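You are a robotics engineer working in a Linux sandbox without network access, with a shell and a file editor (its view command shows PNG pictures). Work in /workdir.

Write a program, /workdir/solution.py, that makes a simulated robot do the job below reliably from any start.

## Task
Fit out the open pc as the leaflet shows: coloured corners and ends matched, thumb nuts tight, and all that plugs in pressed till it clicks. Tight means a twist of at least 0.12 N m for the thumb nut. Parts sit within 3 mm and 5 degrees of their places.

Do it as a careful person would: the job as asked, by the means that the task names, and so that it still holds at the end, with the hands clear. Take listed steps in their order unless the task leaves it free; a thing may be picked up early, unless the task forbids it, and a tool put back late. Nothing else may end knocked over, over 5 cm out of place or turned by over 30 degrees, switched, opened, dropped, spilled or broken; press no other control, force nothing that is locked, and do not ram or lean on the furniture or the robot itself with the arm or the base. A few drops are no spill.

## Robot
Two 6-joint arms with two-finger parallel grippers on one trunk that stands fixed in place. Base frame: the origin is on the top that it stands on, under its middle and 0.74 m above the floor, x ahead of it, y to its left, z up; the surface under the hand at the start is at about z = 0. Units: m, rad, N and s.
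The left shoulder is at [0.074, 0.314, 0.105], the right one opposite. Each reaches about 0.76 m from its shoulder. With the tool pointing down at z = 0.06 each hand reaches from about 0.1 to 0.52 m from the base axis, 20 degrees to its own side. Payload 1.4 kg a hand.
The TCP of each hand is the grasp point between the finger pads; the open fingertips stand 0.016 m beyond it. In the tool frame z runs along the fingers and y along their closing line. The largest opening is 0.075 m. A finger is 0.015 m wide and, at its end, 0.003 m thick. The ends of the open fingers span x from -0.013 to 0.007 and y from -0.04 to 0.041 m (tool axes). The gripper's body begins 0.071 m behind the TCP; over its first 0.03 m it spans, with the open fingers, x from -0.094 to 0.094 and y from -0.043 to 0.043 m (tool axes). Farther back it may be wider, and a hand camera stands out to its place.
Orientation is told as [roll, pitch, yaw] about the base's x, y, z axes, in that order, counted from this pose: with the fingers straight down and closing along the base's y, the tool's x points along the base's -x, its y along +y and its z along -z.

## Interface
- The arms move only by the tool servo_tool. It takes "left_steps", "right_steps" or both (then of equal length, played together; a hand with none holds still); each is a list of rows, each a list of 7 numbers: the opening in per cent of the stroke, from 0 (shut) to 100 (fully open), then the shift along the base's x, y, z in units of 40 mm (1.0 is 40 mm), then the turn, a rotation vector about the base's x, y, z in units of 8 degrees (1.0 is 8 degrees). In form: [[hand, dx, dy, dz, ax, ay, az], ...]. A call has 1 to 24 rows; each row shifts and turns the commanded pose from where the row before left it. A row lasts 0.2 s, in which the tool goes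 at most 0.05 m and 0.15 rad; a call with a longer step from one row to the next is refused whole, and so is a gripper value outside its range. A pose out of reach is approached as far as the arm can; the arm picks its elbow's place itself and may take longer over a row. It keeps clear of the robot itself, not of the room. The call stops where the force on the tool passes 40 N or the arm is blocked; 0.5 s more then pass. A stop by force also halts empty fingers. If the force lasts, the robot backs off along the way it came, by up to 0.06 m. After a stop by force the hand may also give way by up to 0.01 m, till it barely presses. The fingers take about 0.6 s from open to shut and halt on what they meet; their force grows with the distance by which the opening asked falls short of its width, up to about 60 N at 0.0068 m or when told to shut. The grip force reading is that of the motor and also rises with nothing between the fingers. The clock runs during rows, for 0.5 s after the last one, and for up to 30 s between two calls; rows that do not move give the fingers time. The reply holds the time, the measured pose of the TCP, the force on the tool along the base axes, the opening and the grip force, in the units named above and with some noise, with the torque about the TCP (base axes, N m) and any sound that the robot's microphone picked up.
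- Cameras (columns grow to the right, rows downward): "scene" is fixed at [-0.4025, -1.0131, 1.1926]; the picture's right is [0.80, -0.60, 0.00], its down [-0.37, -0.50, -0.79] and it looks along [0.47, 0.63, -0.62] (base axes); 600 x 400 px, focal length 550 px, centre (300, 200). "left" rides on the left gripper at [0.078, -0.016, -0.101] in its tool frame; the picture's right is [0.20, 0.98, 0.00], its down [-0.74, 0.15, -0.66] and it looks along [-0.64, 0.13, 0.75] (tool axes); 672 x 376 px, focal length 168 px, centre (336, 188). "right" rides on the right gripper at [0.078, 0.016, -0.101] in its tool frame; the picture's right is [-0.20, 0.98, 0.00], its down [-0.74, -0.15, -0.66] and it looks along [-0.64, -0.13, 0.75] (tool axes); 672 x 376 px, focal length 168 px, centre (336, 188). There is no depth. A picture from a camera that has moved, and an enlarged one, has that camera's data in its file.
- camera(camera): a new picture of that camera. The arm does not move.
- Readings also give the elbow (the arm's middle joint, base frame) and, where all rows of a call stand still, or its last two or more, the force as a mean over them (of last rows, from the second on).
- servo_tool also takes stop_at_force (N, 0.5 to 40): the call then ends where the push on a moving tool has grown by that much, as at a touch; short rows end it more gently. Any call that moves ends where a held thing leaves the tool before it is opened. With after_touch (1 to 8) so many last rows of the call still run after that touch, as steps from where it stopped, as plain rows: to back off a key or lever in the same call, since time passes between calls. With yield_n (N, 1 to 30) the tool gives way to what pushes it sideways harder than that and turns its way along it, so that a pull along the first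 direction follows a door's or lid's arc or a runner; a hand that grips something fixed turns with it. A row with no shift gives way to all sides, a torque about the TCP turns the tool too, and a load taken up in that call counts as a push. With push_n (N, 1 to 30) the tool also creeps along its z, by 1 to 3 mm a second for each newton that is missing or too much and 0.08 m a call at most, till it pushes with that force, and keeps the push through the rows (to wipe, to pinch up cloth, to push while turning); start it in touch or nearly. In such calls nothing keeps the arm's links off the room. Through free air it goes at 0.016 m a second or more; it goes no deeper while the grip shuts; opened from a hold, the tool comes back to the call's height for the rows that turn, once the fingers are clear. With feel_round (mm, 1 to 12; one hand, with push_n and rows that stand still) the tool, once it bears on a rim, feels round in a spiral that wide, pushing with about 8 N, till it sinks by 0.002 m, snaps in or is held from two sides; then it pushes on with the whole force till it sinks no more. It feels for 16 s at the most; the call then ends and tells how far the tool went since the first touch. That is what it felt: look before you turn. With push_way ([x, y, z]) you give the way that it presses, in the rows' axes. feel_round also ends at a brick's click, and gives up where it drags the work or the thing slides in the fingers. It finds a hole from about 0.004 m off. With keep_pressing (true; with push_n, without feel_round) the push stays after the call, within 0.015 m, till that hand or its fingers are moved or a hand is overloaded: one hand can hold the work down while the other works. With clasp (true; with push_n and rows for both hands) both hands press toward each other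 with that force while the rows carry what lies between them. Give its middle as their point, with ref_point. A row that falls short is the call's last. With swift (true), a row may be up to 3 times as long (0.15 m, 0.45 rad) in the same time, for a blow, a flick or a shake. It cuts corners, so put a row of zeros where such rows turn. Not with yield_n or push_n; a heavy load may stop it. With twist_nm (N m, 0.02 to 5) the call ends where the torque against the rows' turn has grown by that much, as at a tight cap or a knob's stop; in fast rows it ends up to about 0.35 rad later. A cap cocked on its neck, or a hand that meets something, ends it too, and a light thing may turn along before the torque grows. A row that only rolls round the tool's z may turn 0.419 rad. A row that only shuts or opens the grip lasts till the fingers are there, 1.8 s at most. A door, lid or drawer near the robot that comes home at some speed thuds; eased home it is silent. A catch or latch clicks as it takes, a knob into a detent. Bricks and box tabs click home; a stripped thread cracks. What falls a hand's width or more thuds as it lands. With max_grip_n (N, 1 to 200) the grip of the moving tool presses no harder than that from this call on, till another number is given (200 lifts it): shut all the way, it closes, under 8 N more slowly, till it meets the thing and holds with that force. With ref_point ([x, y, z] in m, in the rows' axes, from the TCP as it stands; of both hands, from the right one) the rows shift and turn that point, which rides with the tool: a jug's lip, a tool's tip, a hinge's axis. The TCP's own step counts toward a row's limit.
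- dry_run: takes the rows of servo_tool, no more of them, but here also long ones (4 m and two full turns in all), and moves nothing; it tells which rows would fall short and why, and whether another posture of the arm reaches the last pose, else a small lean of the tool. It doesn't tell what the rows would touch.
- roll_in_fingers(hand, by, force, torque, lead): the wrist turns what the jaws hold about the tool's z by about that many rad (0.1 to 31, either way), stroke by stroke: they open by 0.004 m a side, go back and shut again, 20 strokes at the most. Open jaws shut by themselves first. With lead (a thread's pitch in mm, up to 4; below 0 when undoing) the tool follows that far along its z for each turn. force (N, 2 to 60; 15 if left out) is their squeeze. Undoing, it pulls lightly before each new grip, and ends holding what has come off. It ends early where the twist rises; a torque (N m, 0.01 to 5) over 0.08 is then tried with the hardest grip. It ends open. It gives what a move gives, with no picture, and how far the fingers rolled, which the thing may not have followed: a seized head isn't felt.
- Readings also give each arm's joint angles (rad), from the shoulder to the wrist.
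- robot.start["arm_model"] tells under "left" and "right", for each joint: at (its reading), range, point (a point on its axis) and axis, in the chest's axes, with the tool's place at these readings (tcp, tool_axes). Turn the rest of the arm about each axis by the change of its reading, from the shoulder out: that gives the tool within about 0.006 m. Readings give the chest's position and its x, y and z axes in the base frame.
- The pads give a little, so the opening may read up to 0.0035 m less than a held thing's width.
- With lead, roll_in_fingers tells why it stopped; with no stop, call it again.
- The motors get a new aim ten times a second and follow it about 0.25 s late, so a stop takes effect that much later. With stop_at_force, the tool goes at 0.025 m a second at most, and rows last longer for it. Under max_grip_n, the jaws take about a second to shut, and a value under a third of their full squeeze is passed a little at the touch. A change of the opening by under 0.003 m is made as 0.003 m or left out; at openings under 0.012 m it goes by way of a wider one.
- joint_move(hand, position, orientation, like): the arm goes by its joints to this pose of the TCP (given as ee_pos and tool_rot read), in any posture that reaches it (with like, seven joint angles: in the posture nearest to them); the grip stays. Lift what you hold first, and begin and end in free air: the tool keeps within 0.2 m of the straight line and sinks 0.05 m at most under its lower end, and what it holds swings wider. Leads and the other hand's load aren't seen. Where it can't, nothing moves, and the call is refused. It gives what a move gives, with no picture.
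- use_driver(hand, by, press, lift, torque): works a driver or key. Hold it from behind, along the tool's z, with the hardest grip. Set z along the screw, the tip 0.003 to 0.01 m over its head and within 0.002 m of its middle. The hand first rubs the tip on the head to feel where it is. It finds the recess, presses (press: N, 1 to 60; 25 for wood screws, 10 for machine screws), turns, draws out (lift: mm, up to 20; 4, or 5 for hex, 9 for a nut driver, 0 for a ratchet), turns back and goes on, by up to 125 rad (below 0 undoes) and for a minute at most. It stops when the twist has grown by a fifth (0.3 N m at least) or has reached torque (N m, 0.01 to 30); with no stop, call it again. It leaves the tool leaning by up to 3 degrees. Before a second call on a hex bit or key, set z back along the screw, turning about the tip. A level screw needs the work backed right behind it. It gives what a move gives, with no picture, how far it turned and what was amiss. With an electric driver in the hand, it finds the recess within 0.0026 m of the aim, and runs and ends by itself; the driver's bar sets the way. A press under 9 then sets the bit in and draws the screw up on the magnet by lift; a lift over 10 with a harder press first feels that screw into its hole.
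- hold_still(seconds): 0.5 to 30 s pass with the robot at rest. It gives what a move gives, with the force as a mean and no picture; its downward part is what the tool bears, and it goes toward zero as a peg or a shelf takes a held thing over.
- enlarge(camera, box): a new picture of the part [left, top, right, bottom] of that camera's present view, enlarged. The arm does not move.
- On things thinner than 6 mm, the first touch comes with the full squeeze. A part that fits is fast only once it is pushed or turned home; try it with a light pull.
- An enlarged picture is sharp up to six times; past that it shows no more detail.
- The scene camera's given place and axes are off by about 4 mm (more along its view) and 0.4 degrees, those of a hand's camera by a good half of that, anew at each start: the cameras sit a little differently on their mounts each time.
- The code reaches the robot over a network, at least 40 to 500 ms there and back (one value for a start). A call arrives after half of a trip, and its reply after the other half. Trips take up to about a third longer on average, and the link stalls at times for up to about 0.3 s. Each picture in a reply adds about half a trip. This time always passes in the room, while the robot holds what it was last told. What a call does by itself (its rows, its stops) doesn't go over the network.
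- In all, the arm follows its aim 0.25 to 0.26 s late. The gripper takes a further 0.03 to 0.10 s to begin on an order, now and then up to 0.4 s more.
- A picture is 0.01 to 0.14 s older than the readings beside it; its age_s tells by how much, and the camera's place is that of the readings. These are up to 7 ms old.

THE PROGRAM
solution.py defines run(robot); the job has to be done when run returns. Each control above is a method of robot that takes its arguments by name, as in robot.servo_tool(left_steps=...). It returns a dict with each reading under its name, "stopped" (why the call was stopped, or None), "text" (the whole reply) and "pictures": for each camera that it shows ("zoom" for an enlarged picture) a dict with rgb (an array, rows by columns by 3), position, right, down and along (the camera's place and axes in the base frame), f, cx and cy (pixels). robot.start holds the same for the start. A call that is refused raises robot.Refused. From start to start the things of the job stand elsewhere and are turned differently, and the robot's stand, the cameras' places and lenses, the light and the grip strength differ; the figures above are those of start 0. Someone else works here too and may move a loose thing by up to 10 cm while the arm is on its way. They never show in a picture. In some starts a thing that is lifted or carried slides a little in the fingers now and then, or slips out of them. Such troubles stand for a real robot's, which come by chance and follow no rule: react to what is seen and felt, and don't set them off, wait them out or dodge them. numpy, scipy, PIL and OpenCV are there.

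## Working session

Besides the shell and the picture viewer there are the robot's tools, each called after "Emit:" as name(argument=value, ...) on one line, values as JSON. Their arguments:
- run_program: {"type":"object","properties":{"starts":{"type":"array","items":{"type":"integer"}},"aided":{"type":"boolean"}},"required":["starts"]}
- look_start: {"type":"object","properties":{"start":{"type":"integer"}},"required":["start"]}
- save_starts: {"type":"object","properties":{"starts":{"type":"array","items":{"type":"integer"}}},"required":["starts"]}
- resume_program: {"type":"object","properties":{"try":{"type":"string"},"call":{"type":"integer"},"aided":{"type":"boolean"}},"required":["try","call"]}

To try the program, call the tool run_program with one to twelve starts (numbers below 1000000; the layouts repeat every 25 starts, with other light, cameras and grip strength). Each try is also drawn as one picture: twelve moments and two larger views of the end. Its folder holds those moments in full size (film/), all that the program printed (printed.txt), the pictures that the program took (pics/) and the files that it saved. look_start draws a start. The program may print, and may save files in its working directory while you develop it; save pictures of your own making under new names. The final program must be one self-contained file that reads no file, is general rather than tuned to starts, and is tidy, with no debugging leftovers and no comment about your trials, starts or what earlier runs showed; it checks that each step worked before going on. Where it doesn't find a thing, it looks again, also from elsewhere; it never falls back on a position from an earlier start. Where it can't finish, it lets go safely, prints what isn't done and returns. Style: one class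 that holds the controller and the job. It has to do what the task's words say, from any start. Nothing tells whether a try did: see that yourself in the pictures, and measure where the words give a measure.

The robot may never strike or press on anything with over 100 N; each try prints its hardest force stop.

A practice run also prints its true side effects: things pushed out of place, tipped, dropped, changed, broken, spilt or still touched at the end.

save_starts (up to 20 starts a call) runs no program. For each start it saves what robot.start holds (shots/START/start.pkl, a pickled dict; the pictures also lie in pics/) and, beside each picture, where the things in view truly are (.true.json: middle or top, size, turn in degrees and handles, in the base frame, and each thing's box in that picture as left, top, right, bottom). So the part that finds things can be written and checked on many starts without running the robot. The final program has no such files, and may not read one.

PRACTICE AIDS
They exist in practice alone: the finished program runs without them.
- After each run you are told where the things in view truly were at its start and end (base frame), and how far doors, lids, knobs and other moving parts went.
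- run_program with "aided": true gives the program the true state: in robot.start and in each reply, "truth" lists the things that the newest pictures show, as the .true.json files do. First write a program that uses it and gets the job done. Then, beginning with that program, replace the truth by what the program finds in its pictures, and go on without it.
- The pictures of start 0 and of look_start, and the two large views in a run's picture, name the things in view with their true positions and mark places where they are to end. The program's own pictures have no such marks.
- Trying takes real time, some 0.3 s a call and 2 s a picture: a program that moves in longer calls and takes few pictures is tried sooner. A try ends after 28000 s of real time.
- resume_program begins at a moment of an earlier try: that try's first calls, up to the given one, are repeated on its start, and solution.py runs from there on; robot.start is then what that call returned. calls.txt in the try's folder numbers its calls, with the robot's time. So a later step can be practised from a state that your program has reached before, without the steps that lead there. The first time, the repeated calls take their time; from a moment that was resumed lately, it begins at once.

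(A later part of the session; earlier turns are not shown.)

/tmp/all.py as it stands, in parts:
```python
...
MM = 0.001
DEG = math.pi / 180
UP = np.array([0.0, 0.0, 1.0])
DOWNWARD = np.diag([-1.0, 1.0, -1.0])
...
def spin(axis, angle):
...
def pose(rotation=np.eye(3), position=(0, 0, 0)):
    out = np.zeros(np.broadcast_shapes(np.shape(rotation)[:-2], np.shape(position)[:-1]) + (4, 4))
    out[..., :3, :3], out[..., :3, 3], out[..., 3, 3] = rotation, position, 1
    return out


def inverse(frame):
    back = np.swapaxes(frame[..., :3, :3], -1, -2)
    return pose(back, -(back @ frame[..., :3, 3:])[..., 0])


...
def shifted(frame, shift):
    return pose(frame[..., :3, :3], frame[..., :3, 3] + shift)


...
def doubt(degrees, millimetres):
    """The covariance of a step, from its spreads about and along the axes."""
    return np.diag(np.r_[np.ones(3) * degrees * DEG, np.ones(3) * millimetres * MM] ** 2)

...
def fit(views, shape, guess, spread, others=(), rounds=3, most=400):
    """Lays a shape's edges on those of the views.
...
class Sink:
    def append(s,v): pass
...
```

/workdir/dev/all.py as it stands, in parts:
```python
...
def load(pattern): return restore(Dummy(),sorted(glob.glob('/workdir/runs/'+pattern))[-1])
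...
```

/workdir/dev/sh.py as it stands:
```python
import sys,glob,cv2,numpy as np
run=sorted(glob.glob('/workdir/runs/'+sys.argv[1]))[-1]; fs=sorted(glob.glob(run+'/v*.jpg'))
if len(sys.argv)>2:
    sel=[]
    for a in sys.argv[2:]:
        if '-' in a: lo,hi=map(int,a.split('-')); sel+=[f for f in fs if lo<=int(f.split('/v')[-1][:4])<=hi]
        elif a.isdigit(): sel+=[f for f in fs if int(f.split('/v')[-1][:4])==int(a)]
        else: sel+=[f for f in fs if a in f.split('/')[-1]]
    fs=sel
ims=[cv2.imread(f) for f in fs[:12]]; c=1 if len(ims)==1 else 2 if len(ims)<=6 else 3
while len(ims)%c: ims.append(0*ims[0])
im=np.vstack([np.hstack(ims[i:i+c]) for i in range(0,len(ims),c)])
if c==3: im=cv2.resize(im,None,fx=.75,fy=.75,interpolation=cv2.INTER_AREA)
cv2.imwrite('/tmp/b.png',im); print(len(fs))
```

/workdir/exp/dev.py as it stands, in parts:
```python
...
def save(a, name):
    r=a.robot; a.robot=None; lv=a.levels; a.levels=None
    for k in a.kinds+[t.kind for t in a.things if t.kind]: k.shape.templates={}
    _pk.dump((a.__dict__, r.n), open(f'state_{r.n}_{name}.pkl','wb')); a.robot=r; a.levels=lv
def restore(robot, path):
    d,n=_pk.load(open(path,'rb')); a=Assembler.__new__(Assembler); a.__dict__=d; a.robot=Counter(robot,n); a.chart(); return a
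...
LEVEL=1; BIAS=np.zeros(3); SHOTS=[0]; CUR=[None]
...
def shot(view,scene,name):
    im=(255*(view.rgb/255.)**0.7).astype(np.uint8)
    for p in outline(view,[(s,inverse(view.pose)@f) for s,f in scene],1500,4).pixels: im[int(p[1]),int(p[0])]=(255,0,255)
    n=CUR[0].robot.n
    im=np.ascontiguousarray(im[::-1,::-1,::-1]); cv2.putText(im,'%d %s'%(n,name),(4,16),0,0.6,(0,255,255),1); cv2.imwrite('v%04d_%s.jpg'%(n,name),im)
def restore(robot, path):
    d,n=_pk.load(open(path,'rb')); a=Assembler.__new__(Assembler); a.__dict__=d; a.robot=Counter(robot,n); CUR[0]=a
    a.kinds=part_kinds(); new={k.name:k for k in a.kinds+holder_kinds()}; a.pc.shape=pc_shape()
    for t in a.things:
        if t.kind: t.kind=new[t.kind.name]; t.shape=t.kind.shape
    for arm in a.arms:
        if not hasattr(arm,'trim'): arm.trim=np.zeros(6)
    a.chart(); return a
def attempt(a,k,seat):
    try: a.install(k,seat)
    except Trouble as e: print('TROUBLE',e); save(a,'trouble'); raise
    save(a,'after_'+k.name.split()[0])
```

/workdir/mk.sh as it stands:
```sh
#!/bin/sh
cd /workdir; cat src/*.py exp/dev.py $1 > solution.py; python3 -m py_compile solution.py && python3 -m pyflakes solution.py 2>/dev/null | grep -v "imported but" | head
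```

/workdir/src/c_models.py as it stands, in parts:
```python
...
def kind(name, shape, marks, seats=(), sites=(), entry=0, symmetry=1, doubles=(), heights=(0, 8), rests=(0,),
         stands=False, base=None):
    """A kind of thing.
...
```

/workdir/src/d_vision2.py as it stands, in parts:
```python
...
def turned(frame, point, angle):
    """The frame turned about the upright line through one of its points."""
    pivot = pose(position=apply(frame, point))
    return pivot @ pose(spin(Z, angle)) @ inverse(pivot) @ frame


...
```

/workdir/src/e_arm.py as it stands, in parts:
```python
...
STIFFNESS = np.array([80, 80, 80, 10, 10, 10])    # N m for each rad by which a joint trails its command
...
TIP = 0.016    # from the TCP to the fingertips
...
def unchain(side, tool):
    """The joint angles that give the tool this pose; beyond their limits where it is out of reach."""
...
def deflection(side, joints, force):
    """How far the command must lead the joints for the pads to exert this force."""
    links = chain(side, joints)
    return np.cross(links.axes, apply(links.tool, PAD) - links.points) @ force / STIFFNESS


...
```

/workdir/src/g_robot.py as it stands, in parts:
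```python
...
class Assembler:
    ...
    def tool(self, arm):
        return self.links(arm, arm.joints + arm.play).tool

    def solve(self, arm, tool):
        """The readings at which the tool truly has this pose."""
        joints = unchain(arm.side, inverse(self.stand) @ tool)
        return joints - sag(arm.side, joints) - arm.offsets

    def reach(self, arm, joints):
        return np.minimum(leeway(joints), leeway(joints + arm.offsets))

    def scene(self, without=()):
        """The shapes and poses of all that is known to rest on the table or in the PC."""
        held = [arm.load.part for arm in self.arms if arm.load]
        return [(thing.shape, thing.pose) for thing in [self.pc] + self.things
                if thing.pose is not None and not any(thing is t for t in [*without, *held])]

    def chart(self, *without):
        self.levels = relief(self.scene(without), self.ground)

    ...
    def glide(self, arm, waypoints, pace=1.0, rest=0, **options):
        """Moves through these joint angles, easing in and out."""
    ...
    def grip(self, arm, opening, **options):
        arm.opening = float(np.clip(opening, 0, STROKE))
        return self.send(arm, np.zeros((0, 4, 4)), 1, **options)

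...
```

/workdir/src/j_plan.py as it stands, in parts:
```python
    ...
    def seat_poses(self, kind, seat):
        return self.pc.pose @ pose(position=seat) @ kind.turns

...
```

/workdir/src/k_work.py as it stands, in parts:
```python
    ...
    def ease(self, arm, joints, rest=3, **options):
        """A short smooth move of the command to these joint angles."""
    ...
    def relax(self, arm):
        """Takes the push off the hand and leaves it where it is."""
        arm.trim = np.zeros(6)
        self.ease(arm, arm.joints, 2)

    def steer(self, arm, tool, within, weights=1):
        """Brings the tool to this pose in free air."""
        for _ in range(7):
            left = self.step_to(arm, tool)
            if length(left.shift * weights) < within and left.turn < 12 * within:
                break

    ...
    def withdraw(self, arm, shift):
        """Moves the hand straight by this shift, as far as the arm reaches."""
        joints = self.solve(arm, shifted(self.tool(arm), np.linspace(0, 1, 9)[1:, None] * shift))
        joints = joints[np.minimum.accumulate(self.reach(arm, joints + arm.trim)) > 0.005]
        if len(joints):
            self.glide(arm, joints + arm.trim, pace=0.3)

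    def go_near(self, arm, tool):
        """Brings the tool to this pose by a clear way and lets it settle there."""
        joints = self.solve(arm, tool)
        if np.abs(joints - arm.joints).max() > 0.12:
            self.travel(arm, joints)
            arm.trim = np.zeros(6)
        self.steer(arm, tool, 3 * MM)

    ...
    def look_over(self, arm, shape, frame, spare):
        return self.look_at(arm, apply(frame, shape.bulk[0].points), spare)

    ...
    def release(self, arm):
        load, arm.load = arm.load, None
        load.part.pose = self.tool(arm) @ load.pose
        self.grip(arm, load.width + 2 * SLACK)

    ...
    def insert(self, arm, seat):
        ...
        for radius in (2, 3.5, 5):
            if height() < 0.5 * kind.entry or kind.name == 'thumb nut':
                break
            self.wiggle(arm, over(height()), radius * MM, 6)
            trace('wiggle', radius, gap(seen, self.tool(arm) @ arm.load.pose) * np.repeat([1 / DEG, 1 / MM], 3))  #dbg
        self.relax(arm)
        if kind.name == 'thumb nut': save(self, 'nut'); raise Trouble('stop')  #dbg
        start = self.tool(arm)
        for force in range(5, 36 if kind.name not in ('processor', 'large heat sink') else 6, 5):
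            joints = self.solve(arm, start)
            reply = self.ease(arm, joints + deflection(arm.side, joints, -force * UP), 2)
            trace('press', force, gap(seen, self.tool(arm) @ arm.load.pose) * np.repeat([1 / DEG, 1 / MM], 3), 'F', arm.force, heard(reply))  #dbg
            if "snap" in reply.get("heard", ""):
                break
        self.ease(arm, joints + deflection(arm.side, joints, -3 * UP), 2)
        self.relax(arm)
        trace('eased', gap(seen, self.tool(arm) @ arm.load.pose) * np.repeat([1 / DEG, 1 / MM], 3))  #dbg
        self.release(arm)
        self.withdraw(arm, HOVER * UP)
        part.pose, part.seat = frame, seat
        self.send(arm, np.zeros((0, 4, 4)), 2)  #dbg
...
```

View /tmp/b.png

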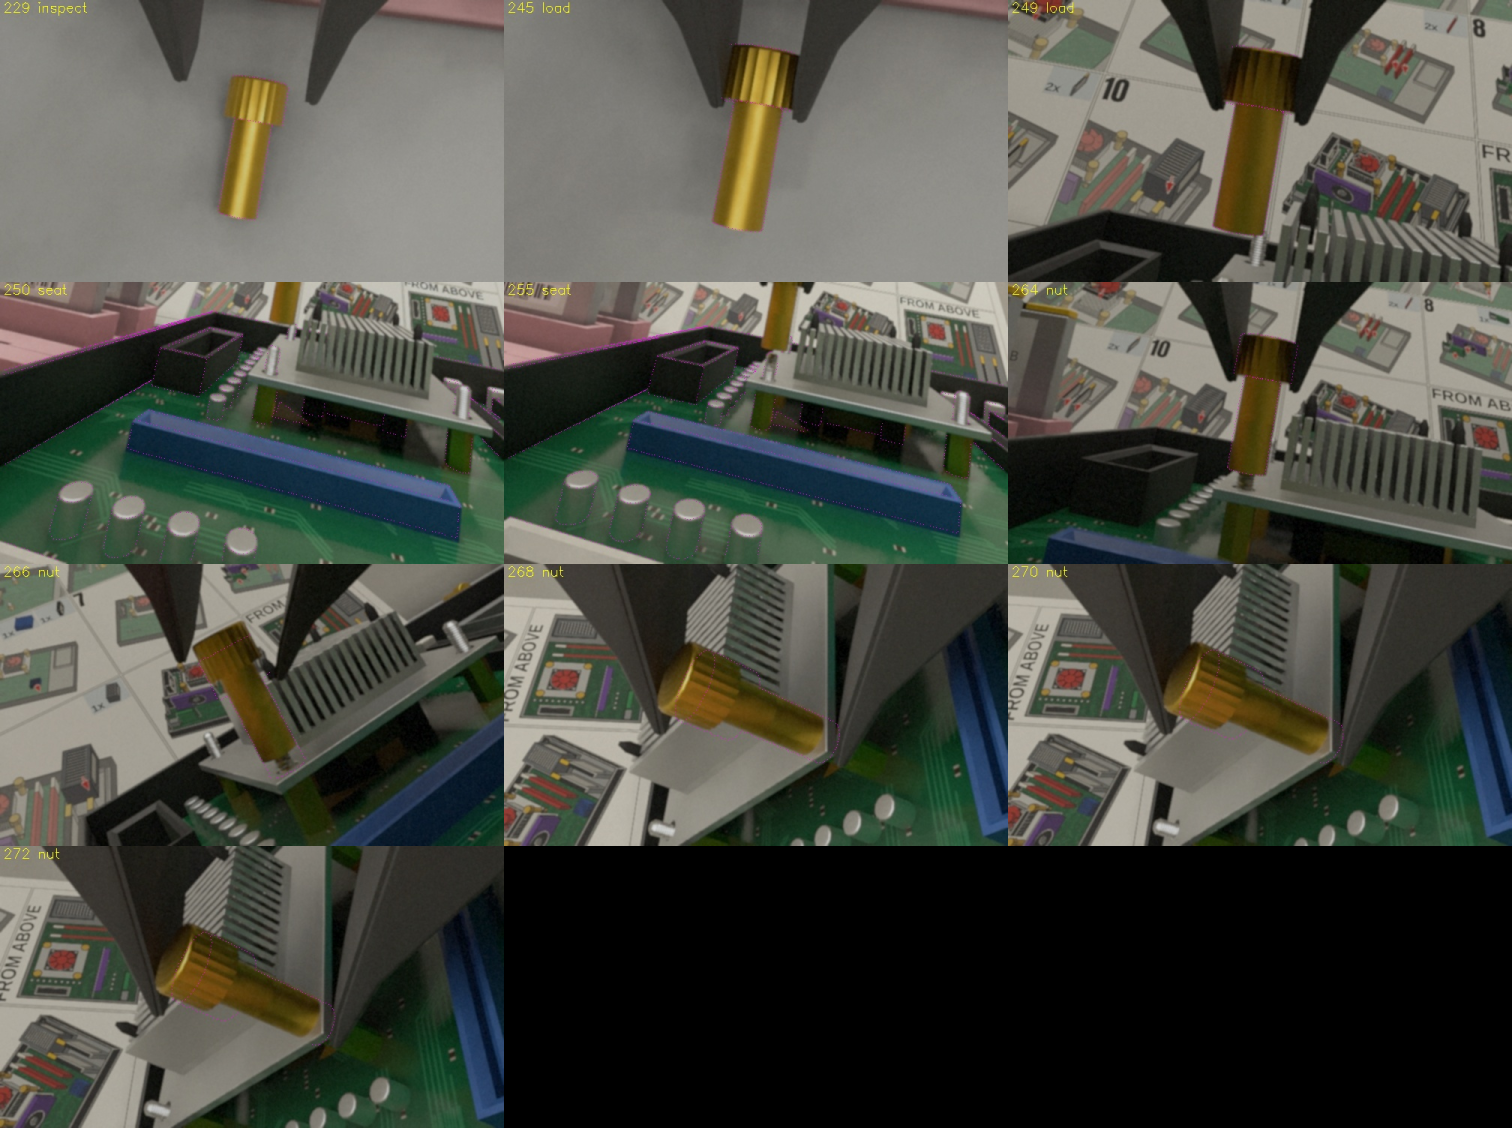

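```bash
cd /workdir; ls runs/024_start11/*.pkl; cat > exp/r1.py <<'E'

def run(robot):
    global BIAS, LEVEL
    a=restore(robot,'/workdir/runs/024_start11/state_263_nut.pkl')
    k=a.kinds[2]; arm=a.arms[0]; S=a.seat_poses(k,k.seats[2])[0]; part=arm.load.part
    a.release(arm); a.withdraw(arm,0.04*UP); part.pose=shifted(S,0.004*UP)
    T=lambda yaw,h: pose(spin(Z,yaw)@DOWNWARD,S[:3,3]+(h+0.032-0.0045+TIP)*UP)
    ys=np.arange(90,-91,-10)*DEG
    print(a.reach(arm,a.solve(arm,np.array([T(y,0) for y in ys])))*1e3)
    a.chart(); a.grip(arm,0.033); a.go_near(arm,T(ys[0],0.025)); h=0.004
    for i in range(12):
        a.steer(arm,T(ys[0],h),1.5*MM)
        v=a.look_over(arm,k.shape,part.pose,0.02)
        r=fit([v],k.shape,part.pose,doubt(1,1.5),v.own+a.scene([part])); b=fit([v],a.pc.shape,a.pc.pose,doubt(.3,1.5),v.own+a.scene([a.pc]))
        shot(v,[(k.shape,r.pose)]+v.own,'nut'); rel=(inverse(b.pose)@r.pose)[:3,3]-k.seats[2]; part.pose=r.pose; h=r.pose[2,3]-S[2,3]
        a.grip(arm,0,max_grip_n=15); w=arm.width
        J=a.solve(arm,np.array([T(y,h) for y in ys])); J=J+np.array([deflection(1,j,-3*UP) for j in J])
        rep=a.glide(arm,J,rest=2)
        print('stroke',i,'rel',rel*1e3,'found %.2f %.2f w %.1f'%(r.found,b.found,w*1e3),'lead',(unchain(1,arm.aim)-arm.joints)*1e3,'tq',arm.torque*1e3,'grip',rep['left_finger_force'],(inverse(S)@a.tool(arm))[:3,3]*1e3)
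        a.relax(arm); a.grip(arm,0.033)
        a.glide(arm,a.solve(arm,np.array([T(y,h) for y in ys[::-1]])))
        save(a,'stroke')
E
./mk.sh exp/r1.py
```

```text
runs/024_start11/state_263_nut.pkl
```

Emit:
resume_program(try="024_start11", call=263)

```text
start 11: the program ran to its end; ended at 726 s after 134 calls; force stops 0; side effects: pc sink is still touched; picture: runs/025_start11/film.png
truly, at the start (base frame, m): processor middle [0.261, 0.146, 0.023], turned -90.0 degrees; large heat sink middle [0.401, 0.146, 0.018], turned -91.0 degrees; power supply middle [0.519, 0.106, 0.028], turned 111.0 degrees; thumb nut middle [0.055, 0.167, 0.008], turned 91.0 degrees; thumb nut middle [0.176, 0.298, 0.008], turned -180.0 degrees; thumb nut middle [0.661, 0.1, 0.008], turned -8.0 degrees; red cooler fan middle [0.393, 0.006, 0.008], turned -73.0 degrees; small heat sink middle [0.502, -0.016, 0.01], turned 179.0 degrees; memory module middle [0.236, 0.616, 0.029], turned -91.0 degrees; memory module middle [0.28, 0.616, 0.029], turned -91.0 degrees; graphics card middle [0.17, 0.617, 0.008], turned -112.0 degrees; network card middle [0.164, 0.48, 0.006], turned 7.0 degrees; disk drive middle [0.424, 0.615, 0.046], turned -91.0 degrees; disk drive middle [0.47, 0.614, 0.046], turned -91.0 degrees; number pad middle [0.366, -0.29, 0.008], turned -90.0 degrees; open pc middle [0.368, 0.37, 0.02], turned -90.0 degrees
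truly, at the end (base frame, m): large heat sink middle [0.418, 0.416, 0.041], turned 90.0 degrees; white case fan middle [0.257, 0.04, 0.036], turned -90.0 degrees; power supply middle [0.519, 0.106, 0.028], turned 111.0 degrees; thumb nut middle [0.055, 0.167, 0.008], turned 91.0 degrees; thumb nut middle [0.176, 0.298, 0.008], turned -180.0 degrees; thumb nut middle [0.38, 0.453, 0.049], turned -167.0 degrees; memory module middle [0.236, 0.616, 0.029], turned -91.0 degrees; memory module middle [0.28, 0.616, 0.029], turned -91.0 degrees; graphics card middle [0.17, 0.617, 0.008], turned -112.0 degrees; network card middle [0.164, 0.48, 0.006], turned 7.0 degrees; disk drive middle [0.424, 0.615, 0.046], turned -91.0 degrees; disk drive middle [0.47, 0.614, 0.046], turned -91.0 degrees; open pc middle [0.368, 0.37, 0.02], turned -90.0 degrees; slotted foam holder middle [0.354, 0.615, 0.014], turned -91.0 degrees; leaflet middle [0.634, 0.464, 0.133], turned -85.0 degrees; number pad middle [0.366, -0.29, 0.008], turned -90.0 degrees
[323.2 312.3 302.2 293.4 286.5 281.7 279.4 279.7 282.5 287.7 295.1 304.2 314.5 325.6 337.  348.2 358.9 332.5 152.6]
stroke 0 rel [-0.5  1.1  1.7] found 0.28 0.29 w 15.8 lead [ -0.1  13.9   8.6   2.8 -19.3  -6.2] tq [60. 50. 30.] grip 15.1 [-1.2  1.2 45.9]
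stroke 1 rel [-0.5  1.7  0.6] found 0.28 0.31 w 15.8 lead [ -2.2  16.1   6.1   2.4 -16.2  -6.1] tq [-20.  90.  10.] grip 13.6 [-1.1 -0.7 44.8]
stroke 2 rel [-0.5  1.8  0.1] found 0.26 0.30 w 16.0 lead [  0.2   9.7   9.4   2.  -17.5  -7.1] tq [60. 50. 20.] grip 14.8 [-1.2  0.9 43.4]
stroke 3 rel [-0.5  1.8 -0.2] found 0.29 0.29 w 16.0 lead [ -0.1  15.4   2.8   7.9 -19.4  -2.1] tq [ 60. -20. -10.] grip 13.5 [-1.   0.3 43. ]
stroke 4 rel [-0.5  1.7 -0.7] found 0.28 0.29 w 15.8 lead [ -4.8  14.5   6.9   2.9 -21.1 -11.4] tq [ 20. -50.  20.] grip 15.9 [-1.1 -0.4 43.4]
stroke 5 rel [-0.5  1.6 -1.1] found 0.25 0.28 w 15.8 lead [ -3.4  10.8  10.4  -0.2 -19.7 -11.3] tq [ 10. -10.  70.] grip 14.9 [-1.1 -0.1 42.8]
stroke 6 rel [-0.4  1.3 -1.2] found 0.26 0.28 w 16.0 lead [ -0.6  11.7   7.    3.5 -20.   -6.1] tq [70. 30. 40.] grip 15.2 [-1.1  0.3 42. ]
stroke 7 rel [-0.5  1.6 -2. ] found 0.29 0.28 w 16.0 lead [ -3.1  16.7   4.8   6.  -15.9  -7.4] tq [-70.   0.  80.] grip 13.6 [-0.6 -0.7 42.4]
stroke 8 rel [-0.5  1.3 -2.2] found 0.26 0.27 w 16.0 lead [ -2.3  11.9   6.8   5.2 -21.3  -7.3] tq [ 20. -70. -30.] grip 15.5 [-1.   0.9 41.1]
stroke 9 rel [-0.5  1.3 -2.5] found 0.26 0.27 w 16.0 lead [ -1.1  17.4   0.   10.  -19.   -4.4] tq [20. 70. 30.] grip 15.5 [-1.2  0.  41. ]
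stroke 10 rel [-0.5  1.2 -2.9] found 0.27 0.27 w 16.0 lead [ -2.6  14.4   4.8   6.1 -21.2  -7.3] tq [-50.  60.   0.] grip 15.6 [-0.8 -0.3 40.7]
stroke 11 rel [-0.3  2.8 -5.6] found 0.30 0.27 w 16.0 lead [ -0.7  27.   -0.2   9.2 -17.2  -6.4] tq [ 20.  90. 120.] grip 15.6 [-1.1 -0.4 40.7]
```

```bash
cd /workdir; cat runs/025_start11/printed.txt | head -8; python3 dev/sh.py 025_start11
```

```text
[323.2 312.3 302.2 293.4 286.5 281.7 279.4 279.7 282.5 287.7 295.1 304.2 314.5 325.6 337.  348.2 358.9 332.5 152.6]
stroke 0 rel [-0.5  1.1  1.7] found 0.28 0.29 w 15.8 lead [ -0.1  13.9   8.6   2.8 -19.3  -6.2] tq [60. 50. 30.] grip 15.1 [-1.2  1.2 45.9]
stroke 1 rel [-0.5  1.7  0.6] found 0.28 0.31 w 15.8 lead [ -2.2  16.1   6.1   2.4 -16.2  -6.1] tq [-20.  90.  10.] grip 13.6 [-1.1 -0.7 44.8]
stroke 2 rel [-0.5  1.8  0.1] found 0.26 0.30 w 16.0 lead [  0.2   9.7   9.4   2.  -17.5  -7.1] tq [60. 50. 20.] grip 14.8 [-1.2  0.9 43.4]
stroke 3 rel [-0.5  1.8 -0.2] found 0.29 0.29 w 16.0 lead [ -0.1  15.4   2.8   7.9 -19.4  -2.1] tq [ 60. -20. -10.] grip 13.5 [-1.   0.3 43. ]
stroke 4 rel [-0.5  1.7 -0.7] found 0.28 0.29 w 15.8 lead [ -4.8  14.5   6.9   2.9 -21.1 -11.4] tq [ 20. -50.  20.] grip 15.9 [-1.1 -0.4 43.4]
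stroke 5 rel [-0.5  1.6 -1.1] found 0.25 0.28 w 15.8 lead [ -3.4  10.8  10.4  -0.2 -19.7 -11.3] tq [ 10. -10.  70.] grip 14.9 [-1.1 -0.1 42.8]
stroke 6 rel [-0.4  1.3 -1.2] found 0.26 0.28 w 16.0 lead [ -0.6  11.7   7.    3.5 -20.   -6.1] tq [70. 30. 40.] grip 15.2 [-1.1  0.3 42. ]
12
```

View /tmp/b.png

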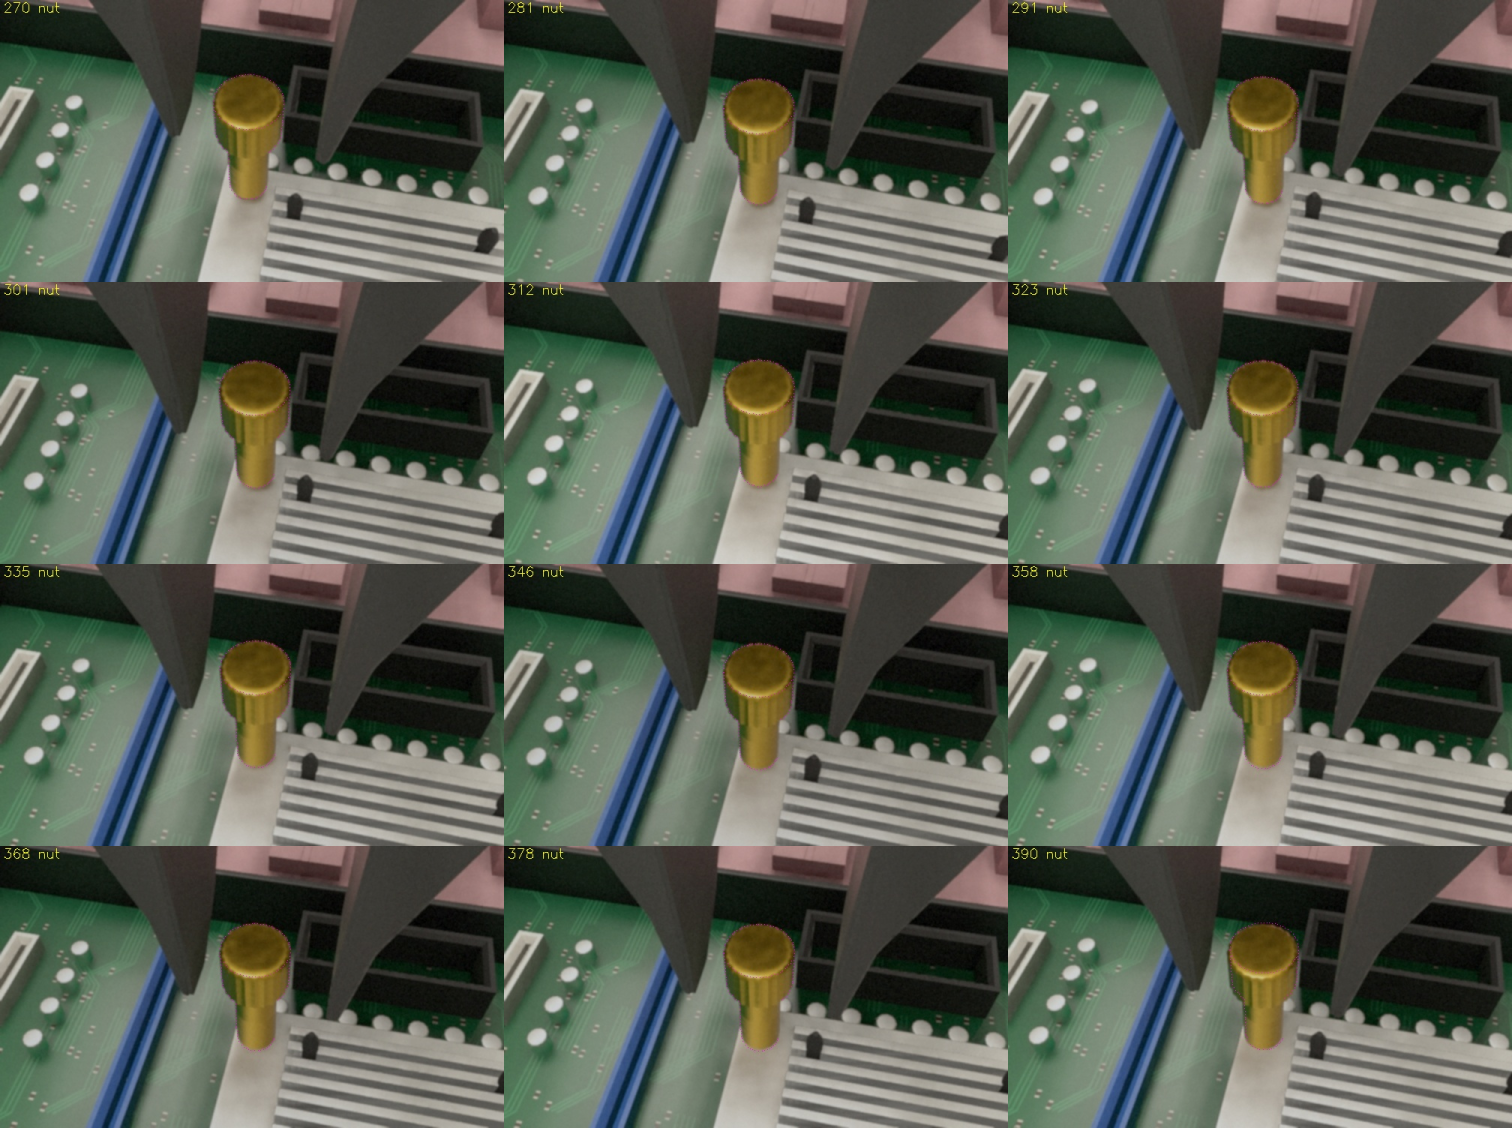

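```bash
cd /workdir; ls runs/025_start11/*.pkl | tail -4; cat > exp/r1.py <<'E'

def run(robot):
    global BIAS, LEVEL
    a=restore(robot,'/workdir/runs/025_start11/state_%d_stroke.pkl'%CALL)
    k=a.kinds[2]; arm=a.arms[0]; S=a.seat_poses(k,k.seats[2])[0]
    T=lambda yaw,h: pose(spin(Z,yaw)@DOWNWARD,S[:3,3]+(h+0.032-0.0045+TIP)*UP)
    h=0
    for i,g in enumerate([15,15,15,15,25,25,40,60,60,15]):
        ys=np.arange(90,-91,-10)*DEG
        a.steer(arm,T(ys[0],h),1.5*MM)
        a.grip(arm,0,max_grip_n=g); w=arm.width; out=[]; o2=[]
        for seg in range(6):
            J=a.solve(arm,np.array([T(y,h) for y in ys[seg*3+1:seg*3+4]])); J=J+np.array([deflection(1,j,-3*UP) for j in J])
            rep=a.glide(arm,J,rest=2)
            here=a.tool(arm); slope=(a.solve(arm,turned(here,[0,0,0],-0.01))-a.solve(arm,here))/0.01
            out.append((STIFFNESS*(unchain(1,arm.aim)-arm.joints))@slope); o2.append(arm.torque[2])
        print('stroke',g,'w %.1f'%(w*1e3),'twist',np.array(out)*1e3,'tq',np.array(o2)*1e3,'grip',rep['left_finger_force'])
        a.relax(arm); a.grip(arm,0.033)
        a.glide(arm,a.solve(arm,np.array([T(y,h) for y in ys[::-1]])))
E
ls runs/025_start11/*.pkl | tail -3 | head -1 | sed 's/.*state_\([0-9]*\)_.*/CALL=\1/' >> exp/r1.py; tail -1 exp/r1.py
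./mk.sh exp/r1.py
```

```text
runs/025_start11/state_365_stroke.pkl
runs/025_start11/state_375_stroke.pkl
runs/025_start11/state_385_stroke.pkl
runs/025_start11/state_397_stroke.pkl
CALL=375
```

Emit:
resume_program(try="025_start11", call=375)

```text
start 11: the program ran to its end; ended at 957 s after 128 calls; force stops 0; side effects: none; picture: runs/026_start11/film.png
truly, at the start (base frame, m): processor middle [0.261, 0.146, 0.023], turned -90.0 degrees; large heat sink middle [0.401, 0.146, 0.018], turned -91.0 degrees; power supply middle [0.519, 0.106, 0.028], turned 111.0 degrees; thumb nut middle [0.055, 0.167, 0.008], turned 91.0 degrees; thumb nut middle [0.176, 0.298, 0.008], turned -180.0 degrees; thumb nut middle [0.661, 0.1, 0.008], turned -8.0 degrees; red cooler fan middle [0.393, 0.006, 0.008], turned -73.0 degrees; small heat sink middle [0.502, -0.016, 0.01], turned 179.0 degrees; memory module middle [0.236, 0.616, 0.029], turned -91.0 degrees; memory module middle [0.28, 0.616, 0.029], turned -91.0 degrees; graphics card middle [0.17, 0.617, 0.008], turned -112.0 degrees; network card middle [0.164, 0.48, 0.006], turned 7.0 degrees; disk drive middle [0.424, 0.615, 0.046], turned -91.0 degrees; disk drive middle [0.47, 0.614, 0.046], turned -91.0 degrees; number pad middle [0.366, -0.29, 0.008], turned -90.0 degrees; open pc middle [0.368, 0.37, 0.02], turned -90.0 degrees
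truly, at the end (base frame, m): processor middle [0.417, 0.415, 0.021], turned -90.0 degrees; large heat sink middle [0.417, 0.415, 0.041], turned 89.0 degrees; white case fan middle [0.257, 0.04, 0.036], turned -90.0 degrees; power supply middle [0.519, 0.106, 0.028], turned 111.0 degrees; thumb nut middle [0.055, 0.167, 0.008], turned 91.0 degrees; thumb nut middle [0.176, 0.298, 0.008], turned -180.0 degrees; thumb nut middle [0.38, 0.453, 0.049], turned 146.0 degrees; memory module middle [0.236, 0.616, 0.029], turned -91.0 degrees; memory module middle [0.28, 0.616, 0.029], turned -91.0 degrees; graphics card middle [0.17, 0.617, 0.008], turned -112.0 degrees; network card middle [0.164, 0.48, 0.006], turned 7.0 degrees; disk drive middle [0.424, 0.615, 0.046], turned -91.0 degrees; disk drive middle [0.47, 0.614, 0.046], turned -91.0 degrees; open pc middle [0.368, 0.37, 0.02], turned -90.0 degrees; slotted foam holder middle [0.354, 0.615, 0.014], turned -91.0 degrees; leaflet middle [0.634, 0.464, 0.133], turned -85.0 degrees
stroke 15 w 15.8 twist [ 259.6   67.4   17.6  -75.  -216.   -81.8] tq [30. 20. 30. 30. 40. 50.] grip 14.8
stroke 15 w 15.8 twist [176.6  66.7 119.6 -31.8 102.9  87.6] tq [60. 40. 60. 50. 40. 50.] grip 14.9
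stroke 15 w 16.0 twist [147.8 110.4  76.1 216.1  64.6  59.2] tq [ 80. 100. 120. 110.  90. 140.] grip 15.7
stroke 15 w 16.0 twist [105.1 160.1 161.3 198.  -27.2 104.5] tq [130. 100. 120.  70. 160. 180.] grip 15.7
stroke 25 w 15.8 twist [136.3 174.8 211.1 197.2 -52.7 124.4] tq [150. 180. 160. 150. 120. 150.] grip 22.1
stroke 25 w 15.8 twist [161.7 104.1 206.6 375.8 329.8 191.3] tq [180. 110. 120. 190. 130. 150.] grip 23.2
stroke 40 w 15.5 twist [133.3 185.3 287.2 142.5 204.2 213.8] tq [170. 140. 200. 140. 170. 160.] grip 36.5
stroke 60 w 15.3 twist [107.2 302.8 368.8 607.8 383.6 235.4] tq [180. 230. 210. 190. 260. 180.] grip 57.8
stroke 60 w 15.3 twist [123.8 245.  326.2 495.3 274.9 413.7] tq [220. 270. 210. 250. 170. 230.] grip 58.1
stroke 15 w 16.0 twist [ -2.2  67.5 352.  510.8 296.4 378.2] tq [120.  60. 130. 100. 100. 130.] grip 15.3
```

```bash
cd /workdir
python3 - <<'E'
p='src/k_work.py'; s=open(p).read()
s=s.replace("range(5, 36 if kind.name not in ('processor', 'large heat sink') else 6, 5)","[10, 20, 25, 30, 35, 38, 41, 44, 47] if kind.name not in ('processor', 'large heat sink') else [6]")
s=s.replace('''if "snap" in reply.get("heard", ""):''','''if "snap" in reply.get("heard", "") or arm.force[Z] > 35.5:''')
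s=s.replace("reply = self.ease(arm, joints + deflection(arm.side, joints, -force * UP), 2)","reply = self.ease(arm, joints + deflection(arm.side, joints, -force * UP), 2, max_grip_n=200)")
open(p,'w').write(s)
E
ls runs/023_start11/*.pkl; cat > exp/r1.py <<'E'

def run(robot):
    a=restore(robot,sorted(__import__('glob').glob('/workdir/runs/023_start11/state_*case.pkl'))[0])
    for i,j in ((10,0),(7,0),(8,0),(9,0),(9,1)):
        k=a.kinds[i]; attempt(a,k,k.seats[j])
E
./mk.sh exp/r1.py
```

```text
runs/023_start11/state_276_after_red.pkl
runs/023_start11/state_358_after_small.pkl
runs/023_start11/state_410_after_case.pkl
runs/023_start11/state_467_after_power.pkl
runs/023_start11/state_566_after_memory.pkl
```

Emit:
resume_program(try="023_start11", call=410)

```text
start 11: the program ran to its end; ended at 1512 s after 452 calls; force stops 0; side effects: none; picture: runs/027_start11/film.png
truly, at the start (base frame, m): processor middle [0.261, 0.146, 0.023], turned -90.0 degrees; large heat sink middle [0.401, 0.146, 0.018], turned -91.0 degrees; power supply middle [0.519, 0.106, 0.028], turned 111.0 degrees; thumb nut middle [0.055, 0.167, 0.008], turned 91.0 degrees; thumb nut middle [0.176, 0.298, 0.008], turned -180.0 degrees; thumb nut middle [0.661, 0.1, 0.008], turned -8.0 degrees; red cooler fan middle [0.393, 0.006, 0.008], turned -73.0 degrees; small heat sink middle [0.502, -0.016, 0.01], turned 179.0 degrees; memory module middle [0.236, 0.616, 0.029], turned -91.0 degrees; memory module middle [0.28, 0.616, 0.029], turned -91.0 degrees; graphics card middle [0.17, 0.617, 0.008], turned -112.0 degrees; network card middle [0.164, 0.48, 0.006], turned 7.0 degrees; disk drive middle [0.424, 0.615, 0.046], turned -91.0 degrees; disk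 drive middle [0.47, 0.614, 0.046], turned -91.0 degrees; number pad middle [0.366, -0.29, 0.008], turned -90.0 degrees; open pc middle [0.368, 0.37, 0.02], turned -90.0 degrees
truly, at the end (base frame, m): large heat sink middle [0.419, 0.416, 0.041], turned 90.0 degrees; white case fan middle [0.418, 0.493, 0.04], turned 0.0 degrees; power supply middle [0.426, 0.27, 0.034], turned 90.0 degrees; thumb nut middle [0.055, 0.167, 0.008], turned 91.0 degrees; thumb nut middle [0.176, 0.298, 0.008], turned -180.0 degrees; thumb nut middle [0.661, 0.1, 0.008], turned -8.0 degrees; red cooler fan middle [0.419, 0.416, 0.06], turned -180.0 degrees; small heat sink middle [0.29, 0.337, 0.023], turned -90.0 degrees; memory module middle [0.235, 0.616, 0.029], turned -91.0 degrees; memory module middle [0.279, 0.616, 0.029], turned -91.0 degrees; graphics card middle [0.338, 0.44, 0.046], turned -90.0 degrees; network card middle [0.286, 0.468, 0.042], turned -90.0 degrees; disk drive middle [0.314, 0.288, 0.064], turned 0.0 degrees; disk drive middle [0.318, 0.252, 0.052], turned 0.0 degrees; open pc middle [0.368, 0.37, 0.02], turned -90.0 degrees; pegged foam holder middle [0.283, 0.09, 0.01], turned -90.0 degrees
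.9  0.5 11.5] 
[749] press 25 [  1.2   3.6   1.6 -15.8  -0.6  15.9] F [-4.   0.3 13.9] 
[750] press 30 [  1.2   5.6   1.6 -21.3  -0.8   2.9] F [-4.8 -0.9 12. ] 
[751] press 35 [  1.2   5.8   1.6 -21.3  -0.8   2.5] F [-1.8 -0.1 15.9] 
[752] press 38 [  1.2   5.9   1.6 -21.3  -0.8   2.3] F [-2.   0.1 18.8] 
[753] press 41 [  1.2   5.9   1.6 -21.2  -0.8   2.1] F [-4. -1. 22.] 
[754] press 44 [  1.2   5.8   1.5 -21.   -0.8   2. ] F [-0.7  0.1 24.7] 
[755] press 47 [  1.2   5.8   1.5 -20.9  -0.8   1.7] F [-2.7  0.4 27.5] 
[757] eased [  1.1   3.4   0.9 -13.2  -1.4  17.9]
[761] plan disk drive holds [8, 0] ends [0.5 inf] cost 10.2 left hand_over
[767] inspect disk drive found 0.66 look 0.38 [ 0.2  1.1  0.2 -0.3 -0.6  1.1] at [468.4 620.9  10.5]
[776] closed width 8.8 for 9.4
[779] load disk drive found 0.50 0.59 width 8.8 [-0.1 -1.8  0.9 -3.5 -0.3  2.5]
[779] plan disk drive holds [1, 0] ends [0.5 inf] cost 9.2 left hand_over
[786] load disk drive found 0.51 0.52 width 8.8 [0.2 0.  0.1 0.  0.  0. ]
[789] offer found 0.62 [ 0.5  0.1  1.4 -2.2 -0.7  2.1]
[793] offer found 0.64 [0.3 0.6 0.  2.9 0.2 0.4]
[800] closed width 8.8 for 9.4
[804] load disk drive found 0.67 0.67 width 8.8 [-0.1 -1.   0.1  0.8 -0.1  0.4]
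[804] plan disk drive holds [0, 1] ends [0.5 inf] cost 4.7 right hand_over
[810] load disk drive found 0.73 0.74 width 8.8 [-0.  -0.1  0.   0.   0.   0.1]
[813] offer found 0.78 [ 0.  -0.9 -0.   1.4 -0.3 -3.1]
[817] offer found 0.76 [ 0.2 -1.4 -0.2  2.1  0.3 -1. ]
[823] closed width 8.8 for 9.4
[828] load disk drive found 0.53 0.55 width 8.8 [-0.2  0.2 -0.1 -0.4 -0.2 -0.4]
[828] plan disk drive holds [1, 0] ends [0.5 inf] cost 0.5 left insert
[831] load disk drive found 0.55 0.60 width 8.8 [-0.1  0.2  0.2  0.1 -0.1 -0.3]
[832] seat found 0.29 [-0.4  0.  -0.1 -0.2  0.8 -2.1]
[835] seat found 0.31 [ 1.1 -0.6  0.2  2.9 -1.1  5.1]
[847] touch [ 0.1 -0.5 -0.2  1.1  0.3 10.8]
[849] press 10 [ 0.4 -0.6 -0.2  1.   0.6 10.6] F [ 0.3  0.  10.6] 
[850] press 20 [ 0.7 -0.2 -0.3 -0.8  1.7  8.1] F [-4.   0.3 16.3] 
[851] press 25 [ 1.   1.6 -0.3 -8.1  2.3  1.9] F [-2.9  0.1 17.2] 
[852] press 30 [ 1.   1.6 -0.4 -8.3  1.9  1.7] F [-1.2  0.2 23.3] 
[853] press 35 [ 1.1  2.2 -0.4 -9.   2.1 -0.5] F [-2.1  0.4 26.6] 
[854] press 38 [  1.2   2.5  -0.4 -10.6   2.5  -1.9] F [-2.4 -1.  28.8] 
[855] press 41 [  1.2   2.6  -0.4 -11.3   2.7  -2.4] F [-2.2  0.5 31.5] 
[856] press 44 [  1.2   2.6  -0.4 -11.2   2.7  -2.6] F [-0.6 -1.5 35.7] 
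[858] eased [ 1.1  1.1 -0.3 -5.2  0.9  3.7]
```

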